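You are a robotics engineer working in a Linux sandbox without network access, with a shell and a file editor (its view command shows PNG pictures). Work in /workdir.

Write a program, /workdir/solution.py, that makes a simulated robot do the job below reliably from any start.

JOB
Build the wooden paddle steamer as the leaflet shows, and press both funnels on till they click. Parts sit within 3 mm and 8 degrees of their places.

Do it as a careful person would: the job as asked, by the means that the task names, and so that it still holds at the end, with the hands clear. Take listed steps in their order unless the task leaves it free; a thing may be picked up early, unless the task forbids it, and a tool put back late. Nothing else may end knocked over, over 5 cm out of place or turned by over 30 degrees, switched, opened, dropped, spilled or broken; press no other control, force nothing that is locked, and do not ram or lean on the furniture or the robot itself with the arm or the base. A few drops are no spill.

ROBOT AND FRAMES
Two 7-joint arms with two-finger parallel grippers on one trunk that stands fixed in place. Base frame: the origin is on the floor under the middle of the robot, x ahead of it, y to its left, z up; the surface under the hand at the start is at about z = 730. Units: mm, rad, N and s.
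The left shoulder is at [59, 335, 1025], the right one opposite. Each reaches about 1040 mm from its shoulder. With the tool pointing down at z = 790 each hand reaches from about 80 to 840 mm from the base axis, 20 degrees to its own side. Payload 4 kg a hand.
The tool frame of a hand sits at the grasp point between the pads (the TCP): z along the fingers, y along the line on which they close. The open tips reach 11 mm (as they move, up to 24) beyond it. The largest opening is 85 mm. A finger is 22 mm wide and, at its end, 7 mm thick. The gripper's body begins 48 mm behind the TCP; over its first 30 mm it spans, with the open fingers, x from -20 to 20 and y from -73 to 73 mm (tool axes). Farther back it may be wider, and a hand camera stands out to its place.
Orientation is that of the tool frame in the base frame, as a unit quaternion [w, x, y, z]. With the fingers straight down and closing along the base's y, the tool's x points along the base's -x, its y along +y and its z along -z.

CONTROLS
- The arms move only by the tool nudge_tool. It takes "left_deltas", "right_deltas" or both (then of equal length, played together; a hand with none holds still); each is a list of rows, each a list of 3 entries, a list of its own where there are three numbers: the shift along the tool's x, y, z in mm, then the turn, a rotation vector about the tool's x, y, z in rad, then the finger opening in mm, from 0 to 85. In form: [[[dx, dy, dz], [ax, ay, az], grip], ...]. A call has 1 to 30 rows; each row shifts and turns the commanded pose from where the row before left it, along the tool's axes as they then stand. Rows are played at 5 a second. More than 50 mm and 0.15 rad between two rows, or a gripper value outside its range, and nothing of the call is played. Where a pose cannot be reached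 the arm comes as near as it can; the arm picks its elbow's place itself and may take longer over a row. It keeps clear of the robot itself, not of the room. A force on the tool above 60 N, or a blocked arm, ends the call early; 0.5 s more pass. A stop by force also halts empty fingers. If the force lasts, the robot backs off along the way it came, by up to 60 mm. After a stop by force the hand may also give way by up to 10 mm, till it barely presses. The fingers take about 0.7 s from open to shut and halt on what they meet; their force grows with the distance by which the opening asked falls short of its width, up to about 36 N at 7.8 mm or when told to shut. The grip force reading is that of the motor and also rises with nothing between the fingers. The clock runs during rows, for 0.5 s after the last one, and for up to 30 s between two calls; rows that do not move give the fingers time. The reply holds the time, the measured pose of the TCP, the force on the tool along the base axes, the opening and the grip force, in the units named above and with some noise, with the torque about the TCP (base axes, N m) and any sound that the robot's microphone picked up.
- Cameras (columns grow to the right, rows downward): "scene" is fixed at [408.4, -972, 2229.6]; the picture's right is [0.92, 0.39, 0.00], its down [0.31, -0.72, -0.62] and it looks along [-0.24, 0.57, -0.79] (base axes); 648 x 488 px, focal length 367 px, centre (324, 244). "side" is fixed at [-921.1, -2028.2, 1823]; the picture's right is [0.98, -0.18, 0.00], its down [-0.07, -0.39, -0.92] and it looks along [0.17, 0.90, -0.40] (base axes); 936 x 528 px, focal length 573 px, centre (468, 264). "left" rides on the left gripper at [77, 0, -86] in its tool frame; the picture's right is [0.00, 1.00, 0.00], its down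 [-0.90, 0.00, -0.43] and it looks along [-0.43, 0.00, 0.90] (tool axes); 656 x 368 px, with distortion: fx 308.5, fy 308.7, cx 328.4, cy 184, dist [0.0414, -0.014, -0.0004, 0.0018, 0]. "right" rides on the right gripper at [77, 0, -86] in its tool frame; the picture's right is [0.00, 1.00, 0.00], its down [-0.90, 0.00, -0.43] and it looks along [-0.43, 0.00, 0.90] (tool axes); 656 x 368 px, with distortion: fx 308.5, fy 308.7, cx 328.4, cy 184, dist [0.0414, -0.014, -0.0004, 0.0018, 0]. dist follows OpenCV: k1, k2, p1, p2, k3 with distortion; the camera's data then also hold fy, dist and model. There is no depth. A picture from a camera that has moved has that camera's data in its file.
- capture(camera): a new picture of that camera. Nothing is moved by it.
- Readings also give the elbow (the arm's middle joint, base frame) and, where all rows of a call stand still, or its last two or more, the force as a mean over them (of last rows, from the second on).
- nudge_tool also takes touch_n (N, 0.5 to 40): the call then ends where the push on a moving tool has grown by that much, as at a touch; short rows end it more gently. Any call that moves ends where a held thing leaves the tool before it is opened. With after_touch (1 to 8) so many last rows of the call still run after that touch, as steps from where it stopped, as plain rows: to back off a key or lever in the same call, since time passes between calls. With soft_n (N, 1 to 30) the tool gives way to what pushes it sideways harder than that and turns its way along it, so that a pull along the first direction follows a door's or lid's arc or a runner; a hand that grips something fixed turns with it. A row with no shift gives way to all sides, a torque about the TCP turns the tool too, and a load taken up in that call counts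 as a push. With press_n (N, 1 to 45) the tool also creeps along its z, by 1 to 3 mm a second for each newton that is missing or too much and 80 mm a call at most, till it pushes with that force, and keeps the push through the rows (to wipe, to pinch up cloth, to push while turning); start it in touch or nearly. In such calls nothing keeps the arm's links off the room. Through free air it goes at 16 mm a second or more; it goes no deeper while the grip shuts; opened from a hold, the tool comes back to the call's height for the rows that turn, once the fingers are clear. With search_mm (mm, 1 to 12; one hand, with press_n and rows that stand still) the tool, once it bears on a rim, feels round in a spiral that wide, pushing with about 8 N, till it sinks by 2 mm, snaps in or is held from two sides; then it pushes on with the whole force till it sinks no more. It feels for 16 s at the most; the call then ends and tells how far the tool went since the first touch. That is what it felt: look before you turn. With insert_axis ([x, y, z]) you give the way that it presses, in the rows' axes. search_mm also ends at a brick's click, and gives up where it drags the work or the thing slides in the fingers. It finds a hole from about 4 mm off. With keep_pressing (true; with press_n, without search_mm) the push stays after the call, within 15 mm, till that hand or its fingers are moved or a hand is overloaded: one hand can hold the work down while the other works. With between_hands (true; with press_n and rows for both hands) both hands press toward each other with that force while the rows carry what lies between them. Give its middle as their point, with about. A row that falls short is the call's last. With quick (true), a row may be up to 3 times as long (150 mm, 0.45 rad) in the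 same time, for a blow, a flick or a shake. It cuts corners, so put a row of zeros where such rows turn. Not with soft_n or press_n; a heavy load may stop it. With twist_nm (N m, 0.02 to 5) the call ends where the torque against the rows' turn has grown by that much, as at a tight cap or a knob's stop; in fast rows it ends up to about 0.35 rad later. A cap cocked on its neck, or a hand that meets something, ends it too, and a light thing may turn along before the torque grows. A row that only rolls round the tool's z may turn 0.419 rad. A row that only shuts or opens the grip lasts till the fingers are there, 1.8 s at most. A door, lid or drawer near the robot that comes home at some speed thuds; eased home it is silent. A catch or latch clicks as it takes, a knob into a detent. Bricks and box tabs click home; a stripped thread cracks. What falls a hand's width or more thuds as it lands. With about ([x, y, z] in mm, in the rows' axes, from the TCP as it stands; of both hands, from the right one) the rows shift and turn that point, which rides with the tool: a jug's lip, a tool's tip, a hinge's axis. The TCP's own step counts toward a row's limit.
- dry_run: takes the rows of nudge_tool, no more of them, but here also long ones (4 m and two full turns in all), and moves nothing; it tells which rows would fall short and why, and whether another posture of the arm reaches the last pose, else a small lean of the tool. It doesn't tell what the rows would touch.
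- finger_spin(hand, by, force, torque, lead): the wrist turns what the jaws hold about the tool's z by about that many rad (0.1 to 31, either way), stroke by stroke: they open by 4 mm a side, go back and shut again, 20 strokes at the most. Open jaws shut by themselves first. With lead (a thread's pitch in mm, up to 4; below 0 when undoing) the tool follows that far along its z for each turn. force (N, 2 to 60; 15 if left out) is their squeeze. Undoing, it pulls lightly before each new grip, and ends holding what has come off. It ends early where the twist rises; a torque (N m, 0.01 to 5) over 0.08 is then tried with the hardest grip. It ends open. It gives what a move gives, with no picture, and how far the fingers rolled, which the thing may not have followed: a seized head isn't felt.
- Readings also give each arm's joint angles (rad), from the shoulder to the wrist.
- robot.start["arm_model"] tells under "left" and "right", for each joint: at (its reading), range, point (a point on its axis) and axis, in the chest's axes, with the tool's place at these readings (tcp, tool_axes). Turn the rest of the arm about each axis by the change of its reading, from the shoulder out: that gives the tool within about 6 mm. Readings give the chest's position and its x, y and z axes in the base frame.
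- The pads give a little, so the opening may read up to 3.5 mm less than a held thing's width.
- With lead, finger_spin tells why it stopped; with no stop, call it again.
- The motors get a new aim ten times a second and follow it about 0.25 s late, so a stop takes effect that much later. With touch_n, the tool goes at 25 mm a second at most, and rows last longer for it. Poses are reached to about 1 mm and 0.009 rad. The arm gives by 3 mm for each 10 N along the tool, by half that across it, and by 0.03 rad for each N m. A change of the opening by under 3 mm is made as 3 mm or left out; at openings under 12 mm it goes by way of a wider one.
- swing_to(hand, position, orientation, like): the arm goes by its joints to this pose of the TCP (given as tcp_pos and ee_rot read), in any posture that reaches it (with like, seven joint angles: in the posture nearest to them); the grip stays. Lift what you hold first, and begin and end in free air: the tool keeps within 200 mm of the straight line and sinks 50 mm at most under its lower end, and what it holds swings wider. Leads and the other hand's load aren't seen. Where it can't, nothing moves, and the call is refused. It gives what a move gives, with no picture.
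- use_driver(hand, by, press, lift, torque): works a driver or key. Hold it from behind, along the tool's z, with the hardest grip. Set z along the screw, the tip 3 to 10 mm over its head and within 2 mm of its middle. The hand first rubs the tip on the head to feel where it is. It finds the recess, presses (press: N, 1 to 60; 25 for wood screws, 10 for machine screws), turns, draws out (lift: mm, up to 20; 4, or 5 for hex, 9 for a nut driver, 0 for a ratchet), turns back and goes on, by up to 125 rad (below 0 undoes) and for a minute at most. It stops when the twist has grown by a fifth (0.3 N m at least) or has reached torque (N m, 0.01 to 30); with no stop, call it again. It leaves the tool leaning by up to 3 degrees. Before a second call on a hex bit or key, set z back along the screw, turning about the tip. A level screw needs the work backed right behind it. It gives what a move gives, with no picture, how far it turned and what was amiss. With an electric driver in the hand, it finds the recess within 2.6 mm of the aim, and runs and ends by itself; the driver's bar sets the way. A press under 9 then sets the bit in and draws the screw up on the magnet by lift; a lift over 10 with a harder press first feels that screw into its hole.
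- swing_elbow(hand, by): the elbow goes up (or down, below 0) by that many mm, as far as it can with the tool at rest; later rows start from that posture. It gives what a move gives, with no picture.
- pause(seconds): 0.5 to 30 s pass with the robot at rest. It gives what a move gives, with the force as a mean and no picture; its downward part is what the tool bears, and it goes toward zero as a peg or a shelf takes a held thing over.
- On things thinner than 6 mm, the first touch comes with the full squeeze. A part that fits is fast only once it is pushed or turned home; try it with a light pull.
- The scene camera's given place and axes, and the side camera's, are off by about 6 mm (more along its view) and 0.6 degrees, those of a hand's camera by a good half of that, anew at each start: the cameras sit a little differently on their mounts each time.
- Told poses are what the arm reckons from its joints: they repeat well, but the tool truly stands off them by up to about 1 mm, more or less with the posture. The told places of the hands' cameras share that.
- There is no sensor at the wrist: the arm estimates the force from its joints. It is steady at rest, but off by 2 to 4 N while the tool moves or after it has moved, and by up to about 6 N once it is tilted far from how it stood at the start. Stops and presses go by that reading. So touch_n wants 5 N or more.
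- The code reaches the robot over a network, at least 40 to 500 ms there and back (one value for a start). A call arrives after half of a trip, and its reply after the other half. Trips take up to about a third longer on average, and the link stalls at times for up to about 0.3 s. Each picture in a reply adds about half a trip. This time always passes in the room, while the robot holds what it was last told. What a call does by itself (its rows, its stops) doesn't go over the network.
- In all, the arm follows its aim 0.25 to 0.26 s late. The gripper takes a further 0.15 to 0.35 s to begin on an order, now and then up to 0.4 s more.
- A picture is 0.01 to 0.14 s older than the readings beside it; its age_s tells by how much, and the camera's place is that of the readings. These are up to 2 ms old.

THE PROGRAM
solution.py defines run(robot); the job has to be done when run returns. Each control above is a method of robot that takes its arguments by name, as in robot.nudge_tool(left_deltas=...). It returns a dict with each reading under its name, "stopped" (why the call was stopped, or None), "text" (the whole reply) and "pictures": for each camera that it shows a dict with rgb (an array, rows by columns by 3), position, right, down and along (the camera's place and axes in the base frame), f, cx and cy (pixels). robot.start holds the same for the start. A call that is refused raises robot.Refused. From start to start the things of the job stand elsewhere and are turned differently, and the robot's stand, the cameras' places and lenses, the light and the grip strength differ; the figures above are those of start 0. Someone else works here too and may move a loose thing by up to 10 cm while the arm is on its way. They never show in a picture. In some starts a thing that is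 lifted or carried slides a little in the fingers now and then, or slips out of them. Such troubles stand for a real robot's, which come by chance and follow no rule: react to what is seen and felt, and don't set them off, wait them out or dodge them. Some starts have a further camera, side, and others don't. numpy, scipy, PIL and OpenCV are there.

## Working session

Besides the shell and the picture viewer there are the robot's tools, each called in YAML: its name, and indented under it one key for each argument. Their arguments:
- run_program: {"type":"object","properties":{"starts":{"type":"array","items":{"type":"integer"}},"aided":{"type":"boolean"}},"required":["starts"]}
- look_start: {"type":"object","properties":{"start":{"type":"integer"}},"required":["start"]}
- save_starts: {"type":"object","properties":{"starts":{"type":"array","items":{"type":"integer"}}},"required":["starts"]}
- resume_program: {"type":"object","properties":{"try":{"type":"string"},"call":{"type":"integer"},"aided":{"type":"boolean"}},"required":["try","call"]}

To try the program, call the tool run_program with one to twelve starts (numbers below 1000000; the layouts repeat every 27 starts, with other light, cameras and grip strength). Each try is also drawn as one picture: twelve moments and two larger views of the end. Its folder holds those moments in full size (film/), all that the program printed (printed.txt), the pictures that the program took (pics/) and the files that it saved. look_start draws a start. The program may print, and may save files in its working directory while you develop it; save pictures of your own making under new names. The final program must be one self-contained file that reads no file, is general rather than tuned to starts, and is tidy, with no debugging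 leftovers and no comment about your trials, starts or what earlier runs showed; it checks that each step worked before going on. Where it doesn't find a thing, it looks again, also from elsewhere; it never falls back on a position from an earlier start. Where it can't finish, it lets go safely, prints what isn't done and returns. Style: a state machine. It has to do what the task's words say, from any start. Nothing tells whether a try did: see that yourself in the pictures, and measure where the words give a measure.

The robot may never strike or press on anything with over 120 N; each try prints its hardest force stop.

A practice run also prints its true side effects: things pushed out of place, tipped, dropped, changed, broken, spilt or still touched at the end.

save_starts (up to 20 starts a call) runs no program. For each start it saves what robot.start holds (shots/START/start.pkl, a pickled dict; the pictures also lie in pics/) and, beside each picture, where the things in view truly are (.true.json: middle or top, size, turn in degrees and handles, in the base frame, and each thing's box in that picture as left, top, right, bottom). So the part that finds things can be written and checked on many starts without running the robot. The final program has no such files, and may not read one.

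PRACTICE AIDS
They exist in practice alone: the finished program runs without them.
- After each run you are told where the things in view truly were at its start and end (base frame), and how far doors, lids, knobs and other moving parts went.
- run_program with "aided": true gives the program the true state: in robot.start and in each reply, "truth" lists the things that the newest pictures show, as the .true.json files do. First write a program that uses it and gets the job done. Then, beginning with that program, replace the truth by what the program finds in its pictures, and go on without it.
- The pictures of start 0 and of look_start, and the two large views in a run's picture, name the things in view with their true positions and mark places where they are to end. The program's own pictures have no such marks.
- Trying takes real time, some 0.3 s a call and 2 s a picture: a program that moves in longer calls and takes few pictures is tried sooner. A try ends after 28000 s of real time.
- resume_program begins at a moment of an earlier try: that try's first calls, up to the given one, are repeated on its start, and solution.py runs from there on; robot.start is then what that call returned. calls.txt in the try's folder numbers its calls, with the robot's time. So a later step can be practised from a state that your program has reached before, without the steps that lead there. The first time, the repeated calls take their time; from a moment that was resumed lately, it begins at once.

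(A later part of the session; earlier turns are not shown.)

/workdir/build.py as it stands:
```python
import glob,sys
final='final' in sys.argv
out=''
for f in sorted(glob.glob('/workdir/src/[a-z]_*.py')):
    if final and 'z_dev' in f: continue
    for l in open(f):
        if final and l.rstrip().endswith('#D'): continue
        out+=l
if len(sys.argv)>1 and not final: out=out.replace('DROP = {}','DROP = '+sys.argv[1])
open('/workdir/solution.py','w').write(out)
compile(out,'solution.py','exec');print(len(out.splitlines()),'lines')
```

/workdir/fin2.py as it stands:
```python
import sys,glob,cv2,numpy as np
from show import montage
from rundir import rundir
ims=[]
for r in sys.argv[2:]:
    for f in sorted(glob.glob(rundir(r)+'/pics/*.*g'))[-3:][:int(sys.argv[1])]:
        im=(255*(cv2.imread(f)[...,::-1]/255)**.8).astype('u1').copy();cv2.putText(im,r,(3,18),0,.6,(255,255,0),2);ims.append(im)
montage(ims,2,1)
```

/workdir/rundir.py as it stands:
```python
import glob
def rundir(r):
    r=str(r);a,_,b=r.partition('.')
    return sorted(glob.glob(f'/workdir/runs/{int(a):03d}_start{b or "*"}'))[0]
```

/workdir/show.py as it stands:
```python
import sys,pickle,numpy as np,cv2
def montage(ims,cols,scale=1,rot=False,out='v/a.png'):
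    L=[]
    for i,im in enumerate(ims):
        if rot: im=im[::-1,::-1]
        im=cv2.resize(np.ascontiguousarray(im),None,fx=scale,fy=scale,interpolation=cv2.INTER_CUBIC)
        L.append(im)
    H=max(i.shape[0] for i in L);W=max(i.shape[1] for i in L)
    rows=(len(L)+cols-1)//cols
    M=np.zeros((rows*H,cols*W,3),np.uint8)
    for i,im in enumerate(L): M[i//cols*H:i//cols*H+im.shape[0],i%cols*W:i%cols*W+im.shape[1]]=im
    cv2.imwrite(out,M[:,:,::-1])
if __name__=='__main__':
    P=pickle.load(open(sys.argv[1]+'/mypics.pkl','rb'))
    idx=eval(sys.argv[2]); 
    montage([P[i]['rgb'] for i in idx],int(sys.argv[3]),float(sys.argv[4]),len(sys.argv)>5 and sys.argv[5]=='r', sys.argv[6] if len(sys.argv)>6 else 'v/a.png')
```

run_program:
  starts: [49,50,51,52,53,54,55,56,57,58,59,61]

```text
start 49: the program ran to its end; ended at 585 s after 351 calls; force stops 0; side effects: none; picture: runs/035_start49/film.png
truly, at the start (base frame, mm): steamer hull middle [617.0, -56.0, 796.0], turned -95.0 degrees; saloon block middle [756.0, -187.0, 754.0], turned -92.0 degrees; sun deck middle [777.0, 47.0, 744.0], turned -97.0 degrees; wheelhouse middle [747.0, -334.0, 755.0], turned -83.0 degrees; paddle box middle [603.0, 227.0, 758.0], turned -87.0 degrees; paddle box middle [546.0, -336.0, 758.0], turned -105.0 degrees; lifeboat middle [662.0, 216.0, 748.0], turned -101.0 degrees; capstan middle [607.0, -326.0, 749.0], turned -95.0 degrees; mast middle [736.0, 258.0, 806.0], turned -95.0 degrees; flagstaff middle [722.0, 203.0, 785.0], turned -5.0 degrees; steamer funnel middle [800.0, 193.0, 770.0], turned -95.0 degrees; steamer funnel middle [672.0, -327.0, 770.0], turned -95.0 degrees; steamer project board middle [672.0, -61.0, 734.0], turned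 -95.0 degrees; mast holder middle [733.0, 230.0, 750.0], turned -95.0 degrees
truly, at the end (base frame, mm): steamer hull middle [618.0, -56.0, 796.0], turned -95.0 degrees; saloon block middle [617.0, -59.0, 806.0], turned -95.0 degrees; sun deck middle [617.0, -59.0, 826.0], turned -95.0 degrees; wheelhouse middle [613.0, -107.0, 847.0], turned -95.0 degrees; paddle box middle [676.0, -61.0, 810.0], turned -95.0 degrees; paddle box middle [560.0, -51.0, 810.0], turned 85.0 degrees; lifeboat middle [629.0, 69.0, 800.0], turned 84.0 degrees; capstan middle [603.0, -215.0, 801.0], turned -95.0 degrees; mast middle [607.0, -175.0, 836.0], turned -96.0 degrees; flagstaff middle [635.0, 132.0, 815.0], turned -94.0 degrees; steamer funnel middle [619.0, -40.0, 862.0], turned -74.0 degrees; steamer funnel middle [623.0, 2.0, 862.0], turned -97.0 degrees
carry: the part slipped out of the fingers
The steamer is built.

start 50: the program ran to its end; ended at 596 s after 359 calls; force stops 0; side effects: none; picture: runs/035_start50/film.png
truly, at the start (base frame, mm): steamer hull middle [622.0, 67.0, 796.0], turned -84.0 degrees; saloon block middle [784.0, -35.0, 754.0], turned -81.0 degrees; sun deck middle [760.0, 198.0, 744.0], turned -86.0 degrees; wheelhouse middle [804.0, -181.0, 755.0], turned -72.0 degrees; paddle box middle [554.0, 341.0, 758.0], turned -76.0 degrees; paddle box middle [607.0, -221.0, 758.0], turned -94.0 degrees; lifeboat middle [614.0, 342.0, 748.0], turned -90.0 degrees; capstan middle [665.0, -200.0, 749.0], turned -84.0 degrees; mast middle [679.0, 397.0, 806.0], turned -84.0 degrees; flagstaff middle [676.0, 341.0, 785.0], turned 6.0 degrees; steamer funnel middle [754.0, 347.0, 770.0], turned -84.0 degrees; steamer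 funnel middle [729.0, -189.0, 770.0], turned -84.0 degrees; steamer project board middle [677.0, 72.0, 734.0], turned -84.0 degrees
truly, at the end (base frame, mm): steamer hull middle [623.0, 67.0, 796.0], turned -84.0 degrees; saloon block middle [624.0, 64.0, 806.0], turned -84.0 degrees; sun deck middle [624.0, 64.0, 826.0], turned -84.0 degrees; wheelhouse middle [629.0, 15.0, 847.0], turned -84.0 degrees; paddle box middle [681.0, 73.0, 810.0], turned -84.0 degrees; paddle box middle [566.0, 61.0, 810.0], turned -84.0 degrees; lifeboat middle [611.0, 191.0, 800.0], turned 96.0 degrees; capstan middle [639.0, -93.0, 801.0], turned -83.0 degrees; mast middle [635.0, -53.0, 836.0], turned -86.0 degrees; flagstaff middle [603.0, 254.0, 815.0], turned -79.0 degrees; steamer funnel middle [617.0, 124.0, 862.0], turned -84.0 degrees; steamer funnel middle [622.0, 83.0, 862.0], turned -88.0 degrees; mast holder middle [682.0, 369.0, 750.0], turned -85.0 degrees
grasp: the fingers did not get down round the part
carry: the part slipped out of the fingers
release: the flagstaff does not yet stand as the leaflet shows
The steamer is built.

start 51: the program ran to its end; ended at 469 s after 298 calls; force stops 0; side effects: none; picture: runs/035_start51/film.png
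truly, at the start (base frame, mm): steamer hull middle [617.0, 17.0, 796.0], turned -89.0 degrees; saloon block middle [768.0, -99.0, 754.0], turned -86.0 degrees; sun deck middle [765.0, 136.0, 744.0], turned -91.0 degrees; wheelhouse middle [775.0, -246.0, 755.0], turned -77.0 degrees; paddle box middle [573.0, 297.0, 758.0], turned -81.0 degrees; paddle box middle [575.0, -268.0, 758.0], turned -99.0 degrees; lifeboat middle [633.0, 293.0, 748.0], turned -95.0 degrees; capstan middle [635.0, -252.0, 749.0], turned -89.0 degrees; mast middle [702.0, 342.0, 806.0], turned -89.0 degrees; flagstaff middle [695.0, 285.0, 785.0], turned 1.0 degrees; steamer funnel middle [773.0, 284.0, 770.0], turned -89.0 degrees; steamer funnel middle [700.0, -247.0, 770.0], turned -89.0 degrees; mast holder middle [703.0, 314.0, 750.0], turned -89.0 degrees; steamer project board middle [672.0, 18.0, 734.0], turned -89.0 degrees
truly, at the end (base frame, mm): steamer hull middle [617.0, 17.0, 796.0], turned -89.0 degrees; saloon block middle [617.0, 15.0, 806.0], turned -89.0 degrees; sun deck middle [617.0, 14.0, 826.0], turned -89.0 degrees; wheelhouse middle [618.0, -35.0, 847.0], turned -89.0 degrees; paddle box middle [559.0, 17.0, 810.0], turned -89.0 degrees; paddle box middle [675.0, 18.0, 810.0], turned -89.0 degrees; lifeboat middle [616.0, 143.0, 800.0], turned 91.0 degrees; mast middle [618.0, -103.0, 837.0], turned -90.0 degrees; flagstaff middle [614.0, 206.0, 815.0], turned -87.0 degrees; steamer funnel middle [616.0, 75.0, 862.0], turned -90.0 degrees; steamer funnel middle [617.0, 33.0, 862.0], turned -90.0 degrees; mast holder middle [702.0, 315.0, 750.0], turned -90.0 degrees
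The steamer is built.

start 52: the program ran to its end; ended at 577 s after 300 calls; force stops 0; side effects: none; picture: runs/035_start52/film.png
truly, at the start (base frame, mm): steamer hull middle [609.0, -37.0, 796.0], turned -95.0 degrees; saloon block middle [749.0, -167.0, 754.0], turned -92.0 degrees; sun deck middle [768.0, 67.0, 744.0], turned -97.0 degrees; wheelhouse middle [742.0, -314.0, 755.0], turned -83.0 degrees; paddle box middle [592.0, 245.0, 758.0], turned -87.0 degrees; paddle box middle [541.0, -318.0, 758.0], turned -105.0 degrees; lifeboat middle [652.0, 235.0, 748.0], turned -101.0 degrees; capstan middle [602.0, -308.0, 749.0], turned -95.0 degrees; mast middle [725.0, 277.0, 806.0], turned -95.0 degrees; flagstaff middle [712.0, 222.0, 785.0], turned -5.0 degrees; steamer funnel middle [790.0, 214.0, 770.0], turned -95.0 degrees; steamer funnel middle [668.0, -308.0, 770.0], turned -95.0 degrees; steamer project board middle [664.0, -42.0, 734.0], turned -95.0 degrees
truly, at the end (base frame, mm): steamer hull middle [610.0, -37.0, 796.0], turned -95.0 degrees; saloon block middle [610.0, -40.0, 806.0], turned -95.0 degrees; sun deck middle [610.0, -40.0, 826.0], turned -95.0 degrees; wheelhouse middle [606.0, -89.0, 847.0], turned -94.0 degrees; paddle box middle [552.0, -32.0, 810.0], turned -95.0 degrees; paddle box middle [668.0, -42.0, 810.0], turned -95.0 degrees; lifeboat middle [620.0, 87.0, 800.0], turned 85.0 degrees; capstan middle [597.0, -197.0, 801.0], turned -95.0 degrees; mast middle [600.0, -157.0, 836.0], turned -97.0 degrees; flagstaff middle [625.0, 151.0, 815.0], turned -95.0 degrees; steamer funnel middle [611.0, -21.0, 862.0], turned -51.0 degrees; steamer funnel middle [615.0, 21.0, 862.0], turned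 -96.0 degrees
The steamer is built.

start 53: the program ran to its end; ended at 490 s after 315 calls; force stops 0; side effects: none; picture: runs/035_start53/film.png
truly, at the start (base frame, mm): steamer hull middle [594.0, -57.0, 796.0], turned -95.0 degrees; saloon block middle [733.0, -188.0, 754.0], turned -92.0 degrees; sun deck middle [754.0, 46.0, 744.0], turned -97.0 degrees; wheelhouse middle [725.0, -335.0, 755.0], turned -83.0 degrees; paddle box middle [580.0, 226.0, 758.0], turned -87.0 degrees; paddle box middle [524.0, -337.0, 758.0], turned -105.0 degrees; lifeboat middle [639.0, 215.0, 748.0], turned -101.0 degrees; capstan middle [585.0, -327.0, 749.0], turned -95.0 degrees; mast middle [713.0, 257.0, 806.0], turned -95.0 degrees; flagstaff middle [700.0, 202.0, 785.0], turned -5.0 degrees; steamer funnel middle [778.0, 192.0, 770.0], turned -95.0 degrees; steamer funnel middle [650.0, -328.0, 770.0], turned -95.0 degrees; mast holder middle [711.0, 229.0, 750.0], turned -95.0 degrees; steamer project board middle [649.0, -62.0, 734.0], turned -95.0 degrees
truly, at the end (base frame, mm): steamer hull middle [595.0, -57.0, 796.0], turned -95.0 degrees; saloon block middle [595.0, -60.0, 806.0], turned -95.0 degrees; sun deck middle [595.0, -60.0, 826.0], turned -95.0 degrees; wheelhouse middle [590.0, -108.0, 847.0], turned -95.0 degrees; paddle box middle [537.0, -51.0, 810.0], turned -95.0 degrees; paddle box middle [653.0, -62.0, 810.0], turned -95.0 degrees; lifeboat middle [607.0, 68.0, 800.0], turned 85.0 degrees; capstan middle [580.0, -216.0, 801.0], turned -94.0 degrees; mast middle [584.0, -176.0, 836.0], turned -94.0 degrees; flagstaff middle [612.0, 131.0, 815.0], turned -95.0 degrees; steamer funnel middle [596.0, -41.0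, 862.0], turned -65.0 degrees; steamer funnel middle [600.0, 1.0, 862.0], turned -95.0 degrees
The steamer is built.

start 54: the program ran to its end; ended at 505 s after 293 calls; force stops 0; side effects: none; picture: runs/035_start54/film.png
truly, at the start (base frame, mm): steamer hull middle [626.0, -96.0, 796.0], turned -98.0 degrees; saloon block middle [758.0, -233.0, 754.0], turned -95.0 degrees; sun deck middle [790.0, 0.0, 744.0], turned -100.0 degrees; wheelhouse middle [743.0, -379.0, 755.0], turned -86.0 degrees; paddle box middle [624.0, 187.0, 758.0], turned -90.0 degrees; paddle box middle [542.0, -372.0, 758.0], turned -108.0 degrees; lifeboat middle [683.0, 174.0, 748.0], turned -104.0 degrees; capstan middle [604.0, -365.0, 749.0], turned -98.0 degrees; mast middle [759.0, 212.0, 806.0], turned -98.0 degrees; flagstaff middle [743.0, 158.0, 785.0], turned -8.0 degrees; steamer funnel middle [820.0, 145.0, 770.0], turned -98.0 degrees; steamer funnel middle [669.0, -369.0, 770.0], turned -98.0 degrees; steamer project board middle [680.0, -103.0, 734.0], turned -98.0 degrees
truly, at the end (base frame, mm): steamer hull middle [626.0, -96.0, 796.0], turned -98.0 degrees; saloon block middle [626.0, -98.0, 806.0], turned -98.0 degrees; sun deck middle [626.0, -98.0, 826.0], turned -98.0 degrees; wheelhouse middle [620.0, -147.0, 847.0], turned -98.0 degrees; paddle box middle [569.0, -88.0, 810.0], turned -98.0 degrees; paddle box middle [684.0, -103.0, 810.0], turned -98.0 degrees; lifeboat middle [643.0, 28.0, 800.0], turned 82.0 degrees; capstan middle [605.0, -254.0, 801.0], turned -96.0 degrees; mast middle [610.0, -215.0, 836.0], turned -98.0 degrees; flagstaff middle [652.0, 91.0, 815.0], turned -97.0 degrees; steamer funnel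 middle [629.0, -80.0, 862.0], turned -172.0 degrees; steamer funnel middle [634.0, -38.0, 862.0], turned -99.0 degrees
The steamer is built.

start 55: the program ran to its end; ended at 512 s after 309 calls; force stops 0; side effects: none; picture: runs/035_start55/film.png
truly, at the start (base frame, mm): steamer hull middle [608.0, -31.0, 796.0], turned -93.0 degrees; saloon block middle [752.0, -156.0, 754.0], turned -90.0 degrees; sun deck middle [763.0, 78.0, 744.0], turned -95.0 degrees; wheelhouse middle [750.0, -304.0, 755.0], turned -81.0 degrees; paddle box middle [581.0, 250.0, 758.0], turned -85.0 degrees; paddle box middle [549.0, -314.0, 758.0], turned -103.0 degrees; lifeboat middle [641.0, 242.0, 748.0], turned -99.0 degrees; capstan middle [610.0, -302.0, 749.0], turned -93.0 degrees; mast middle [713.0, 287.0, 806.0], turned -93.0 degrees; flagstaff middle [702.0, 231.0, 785.0], turned -3.0 degrees; steamer funnel middle [781.0, 226.0, 770.0], turned -93.0 degrees; steamer funnel middle [675.0, -300.0, 770.0], turned -93.0 degrees; steamer project board middle [663.0, -34.0, 734.0], turned -93.0 degrees; mast holder middle [712.0, 259.0, 750.0], turned -93.0 degrees
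truly, at the end (base frame, mm): steamer hull middle [609.0, -31.0, 796.0], turned -93.0 degrees; saloon block middle [609.0, -34.0, 806.0], turned -93.0 degrees; sun deck middle [609.0, -35.0, 826.0], turned -93.0 degrees; wheelhouse middle [606.0, -83.0, 847.0], turned -93.0 degrees; paddle box middle [551.0, -28.0, 810.0], turned -92.0 degrees; paddle box middle [667.0, -34.0, 810.0], turned 87.0 degrees; lifeboat middle [615.0, 93.0, 800.0], turned 87.0 degrees; capstan middle [601.0, -191.0, 801.0], turned -91.0 degrees; mast middle [603.0, -151.0, 836.0], turned -93.0 degrees; flagstaff middle [618.0, 157.0, 815.0], turned -92.0 degrees; steamer funnel middle [611.0, 27.0, 862.0], turned -92.0 degrees; steamer funnel middle [609.0, -15.0, 862.0], turned -93.0 degrees
The steamer is built.

start 56: the program ran to its end; ended at 614 s after 378 calls; force stops 0; side effects: none; picture: runs/035_start56/film.png
truly, at the start (base frame, mm): steamer hull middle [607.0, 81.0, 796.0], turned -82.0 degrees; saloon block middle [772.0, -15.0, 754.0], turned -79.0 degrees; sun deck middle [739.0, 218.0, 744.0], turned -84.0 degrees; wheelhouse middle [797.0, -160.0, 755.0], turned -70.0 degrees; paddle box middle [529.0, 353.0, 758.0], turned -74.0 degrees; paddle box middle [601.0, -207.0, 758.0], turned -92.0 degrees; lifeboat middle [589.0, 356.0, 748.0], turned -88.0 degrees; capstan middle [659.0, -184.0, 749.0], turned -82.0 degrees; mast middle [651.0, 414.0, 806.0], turned -82.0 degrees; flagstaff middle [651.0, 357.0, 785.0], turned 8.0 degrees; steamer funnel middle [729.0, 366.0, 770.0], turned -82.0 degrees; steamer funnel middle [722.0, -170.0, 770.0], turned -82.0 degrees; mast holder middle [655.0, 386.0, 750.0], turned -82.0 degrees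; steamer project board middle [661.0, 89.0, 734.0], turned -82.0 degrees
truly, at the end (base frame, mm): steamer hull middle [608.0, 82.0, 796.0], turned -82.0 degrees; saloon block middle [608.0, 79.0, 806.0], turned -82.0 degrees; sun deck middle [608.0, 79.0, 826.0], turned -82.0 degrees; wheelhouse middle [615.0, 31.0, 847.0], turned -82.0 degrees; paddle box middle [665.0, 90.0, 810.0], turned -82.0 degrees; paddle box middle [550.0, 75.0, 810.0], turned -82.0 degrees; lifeboat middle [591.0, 206.0, 800.0], turned -82.0 degrees; capstan middle [629.0, -76.0, 801.0], turned -84.0 degrees; mast middle [624.0, -37.0, 836.0], turned -82.0 degrees; flagstaff middle [582.0, 269.0, 815.0], turned -81.0 degrees; steamer funnel middle [600.0, 140.0, 862.0], turned -76.0 degrees; steamer funnel middle [605.0, 98.0, 862.0], turned -83.0 degrees; mast holder middle [655.0, 386.0, 750.0], turned -82.0 degrees
inspect: the lifeboat has left its place
The steamer is built.

start 57: the program ran to its end; ended at 553 s after 318 calls; force stops 0; side effects: none; picture: runs/035_start57/film.png
truly, at the start (base frame, mm): steamer hull middle [616.0, -26.0, 796.0], turned -93.0 degrees; saloon block middle [761.0, -151.0, 754.0], turned -90.0 degrees; sun deck middle [771.0, 84.0, 744.0], turned -95.0 degrees; wheelhouse middle [758.0, -298.0, 755.0], turned -81.0 degrees; paddle box middle [589.0, 255.0, 758.0], turned -85.0 degrees; paddle box middle [558.0, -309.0, 758.0], turned -103.0 degrees; lifeboat middle [649.0, 248.0, 748.0], turned -99.0 degrees; capstan middle [618.0, -297.0, 749.0], turned -93.0 degrees; mast middle [721.0, 292.0, 806.0], turned -93.0 degrees; flagstaff middle [710.0, 237.0, 785.0], turned -3.0 degrees; steamer funnel middle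 [788.0, 231.0, 770.0], turned -93.0 degrees; steamer funnel middle [684.0, -295.0, 770.0], turned -93.0 degrees; steamer project board middle [671.0, -29.0, 734.0], turned -93.0 degrees; mast holder middle [720.0, 264.0, 750.0], turned -93.0 degrees
truly, at the end (base frame, mm): steamer hull middle [617.0, -26.0, 796.0], turned -93.0 degrees; saloon block middle [617.0, -29.0, 806.0], turned -93.0 degrees; sun deck middle [617.0, -29.0, 826.0], turned -93.0 degrees; wheelhouse middle [615.0, -78.0, 847.0], turned -93.0 degrees; paddle box middle [559.0, -23.0, 810.0], turned -93.0 degrees; paddle box middle [675.0, -28.0, 810.0], turned 87.0 degrees; lifeboat middle [623.0, 99.0, 800.0], turned 87.0 degrees; mast middle [611.0, -146.0, 836.0], turned -94.0 degrees; flagstaff middle [626.0, 163.0, 815.0], turned -92.0 degrees; steamer funnel middle [618.0, -10.0, 862.0], turned -63.0 degrees; steamer funnel middle [620.0, 32.0, 862.0], turned -95.0 degrees
The steamer is built.

start 58: the program ran to its end; ended at 524 s after 294 calls; force stops 0; side effects: none; picture: runs/035_start58/film.png
truly, at the start (base frame, mm): steamer hull middle [618.0, 35.0, 796.0], turned -86.0 degrees; saloon block middle [776.0, -72.0, 754.0], turned -83.0 degrees; sun deck middle [759.0, 163.0, 744.0], turned -88.0 degrees; wheelhouse middle [791.0, -218.0, 755.0], turned -74.0 degrees; paddle box middle [558.0, 312.0, 758.0], turned -78.0 degrees; paddle box middle [593.0, -252.0, 758.0], turned -96.0 degrees; lifeboat middle [619.0, 311.0, 748.0], turned -92.0 degrees; capstan middle [652.0, -233.0, 749.0], turned -86.0 degrees; mast middle [685.0, 364.0, 806.0], turned -86.0 degrees; flagstaff middle [681.0, 307.0, 785.0], turned 4.0 degrees; steamer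 funnel middle [759.0, 311.0, 770.0], turned -86.0 degrees; steamer funnel middle [716.0, -223.0, 770.0], turned -86.0 degrees; mast holder middle [687.0, 336.0, 750.0], turned -86.0 degrees; steamer project board middle [673.0, 39.0, 734.0], turned -86.0 degrees
truly, at the end (base frame, mm): steamer hull middle [618.0, 35.0, 796.0], turned -86.0 degrees; saloon block middle [618.0, 32.0, 806.0], turned -86.0 degrees; sun deck middle [618.0, 33.0, 826.0], turned -86.0 degrees; wheelhouse middle [622.0, -16.0, 847.0], turned -86.0 degrees; paddle box middle [675.0, 39.0, 810.0], turned 94.0 degrees; paddle box middle [560.0, 31.0, 810.0], turned -86.0 degrees; lifeboat middle [609.0, 160.0, 800.0], turned 94.0 degrees; capstan middle [629.0, -124.0, 801.0], turned -85.0 degrees; mast middle [626.0, -84.0, 836.0], turned -85.0 degrees; flagstaff middle [604.0, 224.0, 815.0], turned -85.0 degrees; steamer funnel middle [614.0, 93.0, 862.0], turned -86.0 degrees; steamer funnel middle [617.0, 51.0, 862.0], turned -88.0 degrees; mast holder middle [687.0, 336.0, 750.0], turned -86.0 degrees
The steamer is built.

start 59: the program ran to its end; ended at 496 s after 306 calls; force stops 0; side effects: none; picture: runs/035_start59/film.png
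truly, at the start (base frame, mm): steamer hull middle [614.0, -88.0, 796.0], turned -100.0 degrees; saloon block middle [743.0, -229.0, 754.0], turned -97.0 degrees; sun deck middle [782.0, 2.0, 744.0], turned -102.0 degrees; wheelhouse middle [723.0, -375.0, 755.0], turned -88.0 degrees; paddle box middle [622.0, 195.0, 758.0], turned -92.0 degrees; paddle box middle [522.0, -361.0, 758.0], turned -110.0 degrees; lifeboat middle [680.0, 180.0, 748.0], turned -106.0 degrees; capstan middle [584.0, -357.0, 749.0], turned -100.0 degrees; mast middle [757.0, 215.0, 806.0], turned -100.0 degrees; flagstaff middle [740.0, 162.0, 785.0], turned -10.0 degrees; steamer funnel middle [817.0, 146.0, 770.0], turned -100.0 degrees; steamer funnel middle [649.0, -363.0, 770.0], turned -100.0 degrees; steamer project board middle [669.0, -97.0, 734.0], turned -100.0 degrees
truly, at the end (base frame, mm): steamer hull middle [615.0, -88.0, 796.0], turned -100.0 degrees; saloon block middle [615.0, -91.0, 806.0], turned -100.0 degrees; sun deck middle [615.0, -91.0, 826.0], turned -100.0 degrees; wheelhouse middle [607.0, -139.0, 847.0], turned -100.0 degrees; paddle box middle [558.0, -78.0, 810.0], turned -100.0 degrees; paddle box middle [673.0, -97.0, 810.0], turned -100.0 degrees; lifeboat middle [636.0, 36.0, 800.0], turned 80.0 degrees; capstan middle [588.0, -246.0, 801.0], turned -101.0 degrees; mast middle [595.0, -206.0, 836.0], turned -100.0 degrees; flagstaff middle [647.0, 98.0, 815.0], turned -100.0 degrees; steamer funnel middle [618.0, -72.0, 862.0], turned -176.0 degrees; steamer funnel middle [625.0, -31.0, 862.0], turned -101.0 degrees
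The steamer is built.

start 61: the program ran to its end; ended at 532 s after 285 calls; force stops 0; side effects: none; picture: runs/035_start61/film.png
truly, at the start (base frame, mm): steamer hull middle [628.0, -30.0, 796.0], turned -94.0 degrees; saloon block middle [770.0, -158.0, 754.0], turned -91.0 degrees; sun deck middle [785.0, 77.0, 744.0], turned -96.0 degrees; wheelhouse middle [765.0, -305.0, 755.0], turned -82.0 degrees; paddle box middle [607.0, 252.0, 758.0], turned -86.0 degrees; paddle box middle [564.0, -311.0, 758.0], turned -104.0 degrees; lifeboat middle [666.0, 243.0, 748.0], turned -100.0 degrees; capstan middle [625.0, -300.0, 749.0], turned -94.0 degrees; mast middle [739.0, 286.0, 806.0], turned -94.0 degrees; flagstaff middle [727.0, 231.0, 785.0], turned -4.0 degrees; steamer funnel middle [805.0, 224.0, 770.0], turned -94.0 degrees; steamer funnel middle [690.0, -300.0, 770.0], turned -94.0 degrees; mast holder middle [737.0, 258.0, 750.0], turned -94.0 degrees; steamer project board middle [683.0, -34.0, 734.0], turned -94.0 degrees
truly, at the end (base frame, mm): steamer hull middle [628.0, -30.0, 796.0], turned -94.0 degrees; saloon block middle [628.0, -33.0, 806.0], turned -94.0 degrees; sun deck middle [628.0, -32.0, 826.0], turned -94.0 degrees; wheelhouse middle [625.0, -81.0, 847.0], turned -94.0 degrees; paddle box middle [570.0, -26.0, 810.0], turned -94.0 degrees; paddle box middle [687.0, -34.0, 810.0], turned 86.0 degrees; lifeboat middle [637.0, 95.0, 800.0], turned 86.0 degrees; capstan middle [618.0, -189.0, 802.0], turned -93.0 degrees; mast middle [620.0, -149.0, 837.0], turned -94.0 degrees; flagstaff middle [641.0, 159.0, 815.0], turned -92.0 degrees; steamer funnel middle [629.0, -14.0, 862.0], turned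 -80.0 degrees; steamer funnel middle [632.0, 28.0, 862.0], turned -95.0 degrees
The steamer is built.
```

```bash
cd /workdir && ls runs/035_start56/pics/*.png | xargs -n1 basename | tail -42 | tr '\n' ' '; head -c 600 runs/035_start56/calls.txt; cat > pv.py <<'E'
import sys,glob,cv2,numpy as np
from show import montage
from rundir import rundir
F=sorted(glob.glob(rundir(sys.argv[1])+'/pics/*.png'));ims=[]
for f in eval('F'+sys.argv[2]) if ':' in sys.argv[2] else [f for f in F if int(f.split('/')[-1][:3]) in eval(sys.argv[2])]:
    im=(255*(cv2.imread(f)[...,::-1]/255)**.8).astype('u1').copy();cv2.putText(im,f.split('/')[-1][:5],(3,28),0,1,(255,255,0),2);ims.append(im)
montage(ims,int(sys.argv[3]),float(sys.argv[4]))
E
python pv.py 35.56 '[-40:-10]' 5 .45
```

```text
252_left.png 256_left.png 260_left.png 265_left.png 269_left.png 273_left.png 275_left.png 278_left.png 282_left.png 288_left.png 291_left.png 295_left.png 297_left.png 301_left.png 305_left.png 309_left.png 312_left.png 315_left.png 319_left.png 322_left.png 325_left.png 331_left.png 334_left.png 338_left.png 347_left.png 352_left.png 355_left.png 360_left.png 363_left.png 367_left.png 377_left.png 380_left.png 383_left.png 388_left.png 392_left.png 396_left.png 398_left.png 401_left.png 405_left.png 409_left.png 412_left.png 415_left.png 1 0.3 s dry_run
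2 6.9 s nudge_tool
3 8.5 s nudge_tool
4 8.6 s dry_run
5 15.2 s nudge_tool
6 16.3 s nudge_tool
7 16.4 s capture
8 20.8 s dry_run
9 22.9 s nudge_tool
10 23.0 s capture
11 23.2 s dry_run
12 25.8 s nudge_tool
13 25.9 s capture
14 26.2 s dry_run
15 31.6 s nudge_tool
16 31.7 s capture
17 35.9 s dry_run
18 40.4 s nudge_tool
19 40.5 s dry_run
20 44.5 s nudge_tool
21 44.6 s capture
22 44.8 s dry_run
23 48.2 s nudge_tool
24 48.3 s capture
25 48.6 s dry_run
26 52.8 s nudge_tool
27 52.9 s capture
28 53.2 s dry_run
29 58.8 s nudge_tool
30 58.9 s capture
31 89.1 s dry_run
32 89.3 s dry_run
3
```

View /workdir/v/a.png

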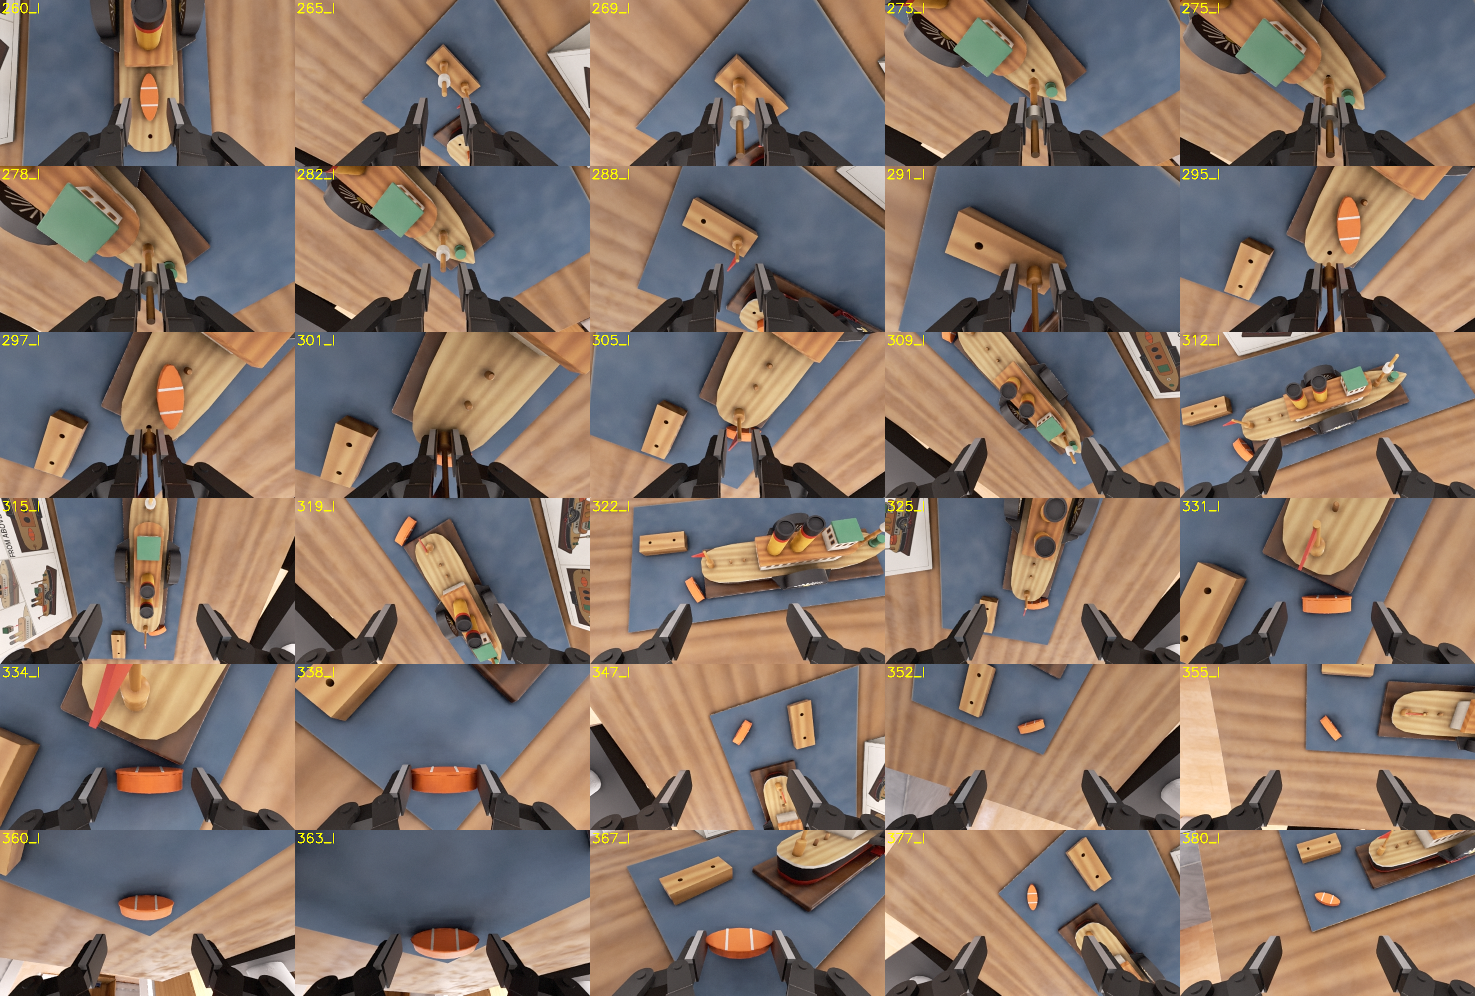

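```bash
cd /workdir && python build.py && python pv.py 35.56 '[260,265,288,295]' 2 1
```

```text
2209 lines
```

View /workdir/v/a.png

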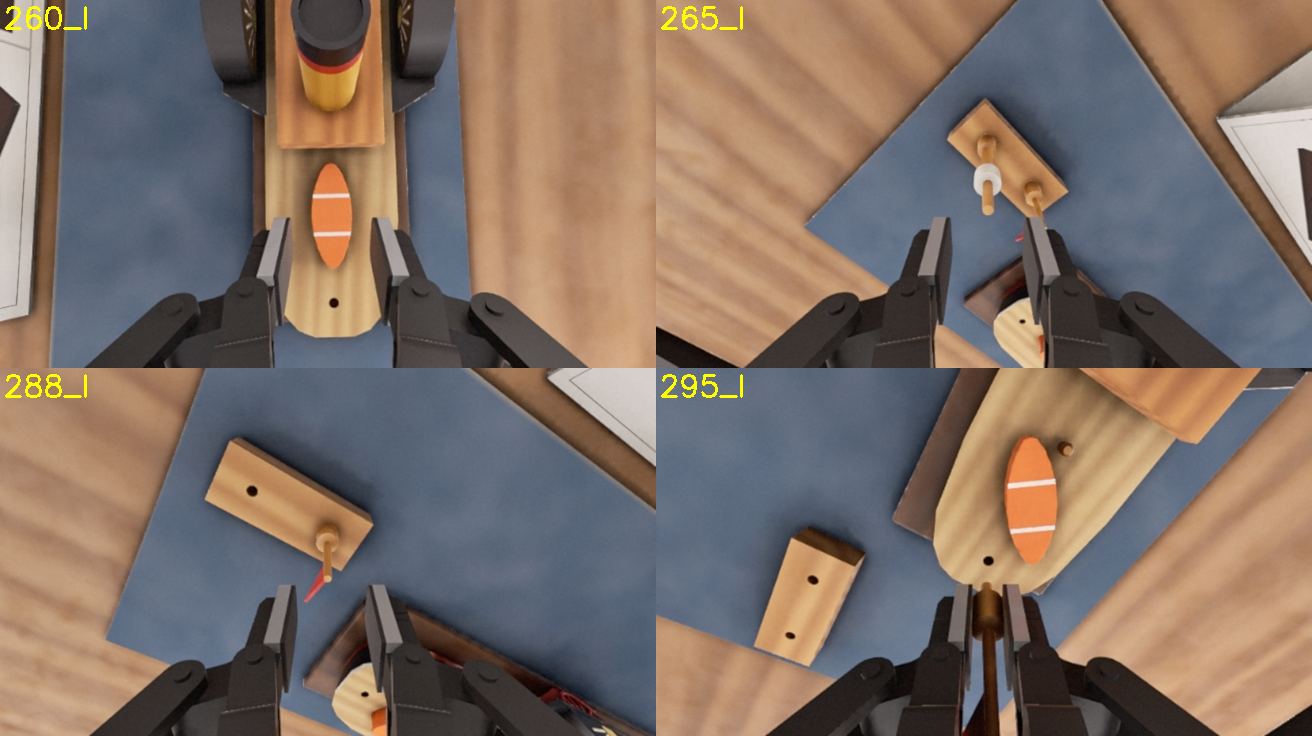

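run_program:
  starts: [56,50]
  aided: true

```text
start 56: the program ran to its end; ended at 546 s after 340 calls; force stops 0; side effects: none; picture: runs/036_start56/film.png
truly, at the start (base frame, mm): steamer hull middle [607.0, 81.0, 796.0], turned -82.0 degrees; saloon block middle [772.0, -15.0, 754.0], turned -79.0 degrees; sun deck middle [739.0, 218.0, 744.0], turned -84.0 degrees; wheelhouse middle [797.0, -160.0, 755.0], turned -70.0 degrees; paddle box middle [529.0, 353.0, 758.0], turned -74.0 degrees; paddle box middle [601.0, -207.0, 758.0], turned -92.0 degrees; lifeboat middle [589.0, 356.0, 748.0], turned -88.0 degrees; capstan middle [659.0, -184.0, 749.0], turned -82.0 degrees; mast middle [651.0, 414.0, 806.0], turned -82.0 degrees; flagstaff middle [651.0, 357.0, 785.0], turned 8.0 degrees; steamer funnel middle [729.0, 366.0, 770.0], turned -82.0 degrees; steamer funnel middle [722.0, -170.0, 770.0], turned -82.0 degrees; mast holder middle [655.0, 386.0, 750.0], turned -82.0 degrees; steamer project board middle [661.0, 89.0, 734.0], turned -82.0 degrees
truly, at the end (base frame, mm): steamer hull middle [607.0, 81.0, 796.0], turned -82.0 degrees; saloon block middle [608.0, 78.0, 806.0], turned -82.0 degrees; sun deck middle [608.0, 78.0, 826.0], turned -82.0 degrees; wheelhouse middle [615.0, 30.0, 847.0], turned -82.0 degrees; paddle box middle [665.0, 89.0, 810.0], turned -82.0 degrees; paddle box middle [550.0, 73.0, 810.0], turned -82.0 degrees; lifeboat middle [590.0, 205.0, 800.0], turned 98.0 degrees; capstan middle [629.0, -78.0, 801.0], turned -66.0 degrees; mast middle [624.0, -38.0, 836.0], turned -83.0 degrees; flagstaff middle [581.0, 268.0, 815.0], turned -80.0 degrees; steamer funnel middle [599.0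, 139.0, 862.0], turned -80.0 degrees; steamer funnel middle [605.0, 97.0, 862.0], turned -86.0 degrees; mast holder middle [655.0, 386.0, 750.0], turned -82.0 degrees
approach: the sun deck is not where it was
carry: the part slipped out of the fingers
The steamer is built.
[340 546s] END cpu 109

start 50: the program ran to its end; ended at 485 s after 319 calls; force stops 0; side effects: none; picture: runs/036_start50/film.png
truly, at the start (base frame, mm): steamer hull middle [622.0, 67.0, 796.0], turned -84.0 degrees; saloon block middle [784.0, -35.0, 754.0], turned -81.0 degrees; sun deck middle [760.0, 198.0, 744.0], turned -86.0 degrees; wheelhouse middle [804.0, -181.0, 755.0], turned -72.0 degrees; paddle box middle [554.0, 341.0, 758.0], turned -76.0 degrees; paddle box middle [607.0, -221.0, 758.0], turned -94.0 degrees; lifeboat middle [614.0, 342.0, 748.0], turned -90.0 degrees; capstan middle [665.0, -200.0, 749.0], turned -84.0 degrees; mast middle [679.0, 397.0, 806.0], turned -84.0 degrees; flagstaff middle [676.0, 341.0, 785.0], turned 6.0 degrees; steamer funnel middle [754.0, 347.0, 770.0], turned -84.0 degrees; steamer funnel middle [729.0, -189.0, 770.0], turned -84.0 degrees; steamer project board middle [677.0, 72.0, 734.0], turned -84.0 degrees
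truly, at the end (base frame, mm): steamer hull middle [623.0, 67.0, 796.0], turned -84.0 degrees; saloon block middle [624.0, 64.0, 806.0], turned -84.0 degrees; sun deck middle [623.0, 64.0, 826.0], turned -84.0 degrees; wheelhouse middle [629.0, 15.0, 847.0], turned -84.0 degrees; paddle box middle [681.0, 72.0, 810.0], turned -84.0 degrees; paddle box middle [566.0, 61.0, 810.0], turned -84.0 degrees; lifeboat middle [610.0, 191.0, 800.0], turned 96.0 degrees; capstan middle [640.0, -93.0, 801.0], turned -84.0 degrees; mast middle [635.0, -53.0, 836.0], turned -85.0 degrees; flagstaff middle [603.0, 254.0, 815.0], turned -80.0 degrees; steamer funnel middle [617.0, 124.0, 862.0], turned -84.0 degrees; steamer funnel middle [621.0, 83.0, 862.0], turned -85.0 degrees; mast holder middle [681.0, 369.0, 750.0], turned -84.0 degrees
The steamer is built.
[319 485s] END cpu 75
```

```bash
cd /workdir && python build.py final && md5sum solution.py final_a.py && wc -l solution.py && ls && ls runs 2>/dev/null | tail
```

```text
2112 lines
ee4f8342fd4f22331cf3a6b2f7126c06  solution.py
ee4f8342fd4f22331cf3a6b2f7126c06  final_a.py
2112 solution.py
build.py
cache.py
cache12.pkl
cal5.pkl
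cal5b.pkl
calls.py
colA.pkl
colB.pkl
colC.pkl
dev.py
e1.py
e10.py
e2.py
e3.py
e4.py
e5.py
e6.py
e7.py
e8.py
e9.py
ed.py
ex1.py
ex2.py
ex3.py
ex4.py
fin.py
fin2.py
final_a.py
hack.py
id1.py
id2.py
id3.py
id4.py
id5.py
id6.py
id7.py
id8.py
ident.py
lay.py
lg.py
lib0.py
marg.py
meas.py
o1.txt
o2.py
o2.txt
o3.py
o4.py
o5.py
old_geom.py
old_view.py
paints.pkl
pic.py
pics
pv.py
rep.py
rundir.py
runs
scenes17.pkl
shots
show.py
solution.py
src
src_v1
src_v2
src_v3
src_v4
src_v5
start0
sub.py
t1.py
t10.py
t11.py
t12.py
t13.py
t14.py
t15.py
t16.py
t17.py
t18.py
t19.py
t2.py
t20.py
t21.py
t22.py
t23.py
t24.py
t25.py
t26.py
t27.py
t28.py
t29.py
t3.py
t30.py
t31.py
t32.py
t33.py
t34.py
t35.py
t36.py
t37.py
t38.py
t39.py
t4.py
t40.py
t41.py
t42.py
t43.py
t44.py
t45.py
t46.py
t47.py
t48.py
t49.py
t5.py
t50.py
t51.py
t52.py
t6.py
t7.py
t8.py
t9.py
tints.pkl
tools.py
tr.py
v
vw.py
035_start53
035_start54
035_start55
035_start56
035_start57
035_start58
035_start59
035_start61
036_start50
036_start56
```

```bash
cd /workdir && python fin2.py 2 35.51 35.57
```

```text
(no output)
```

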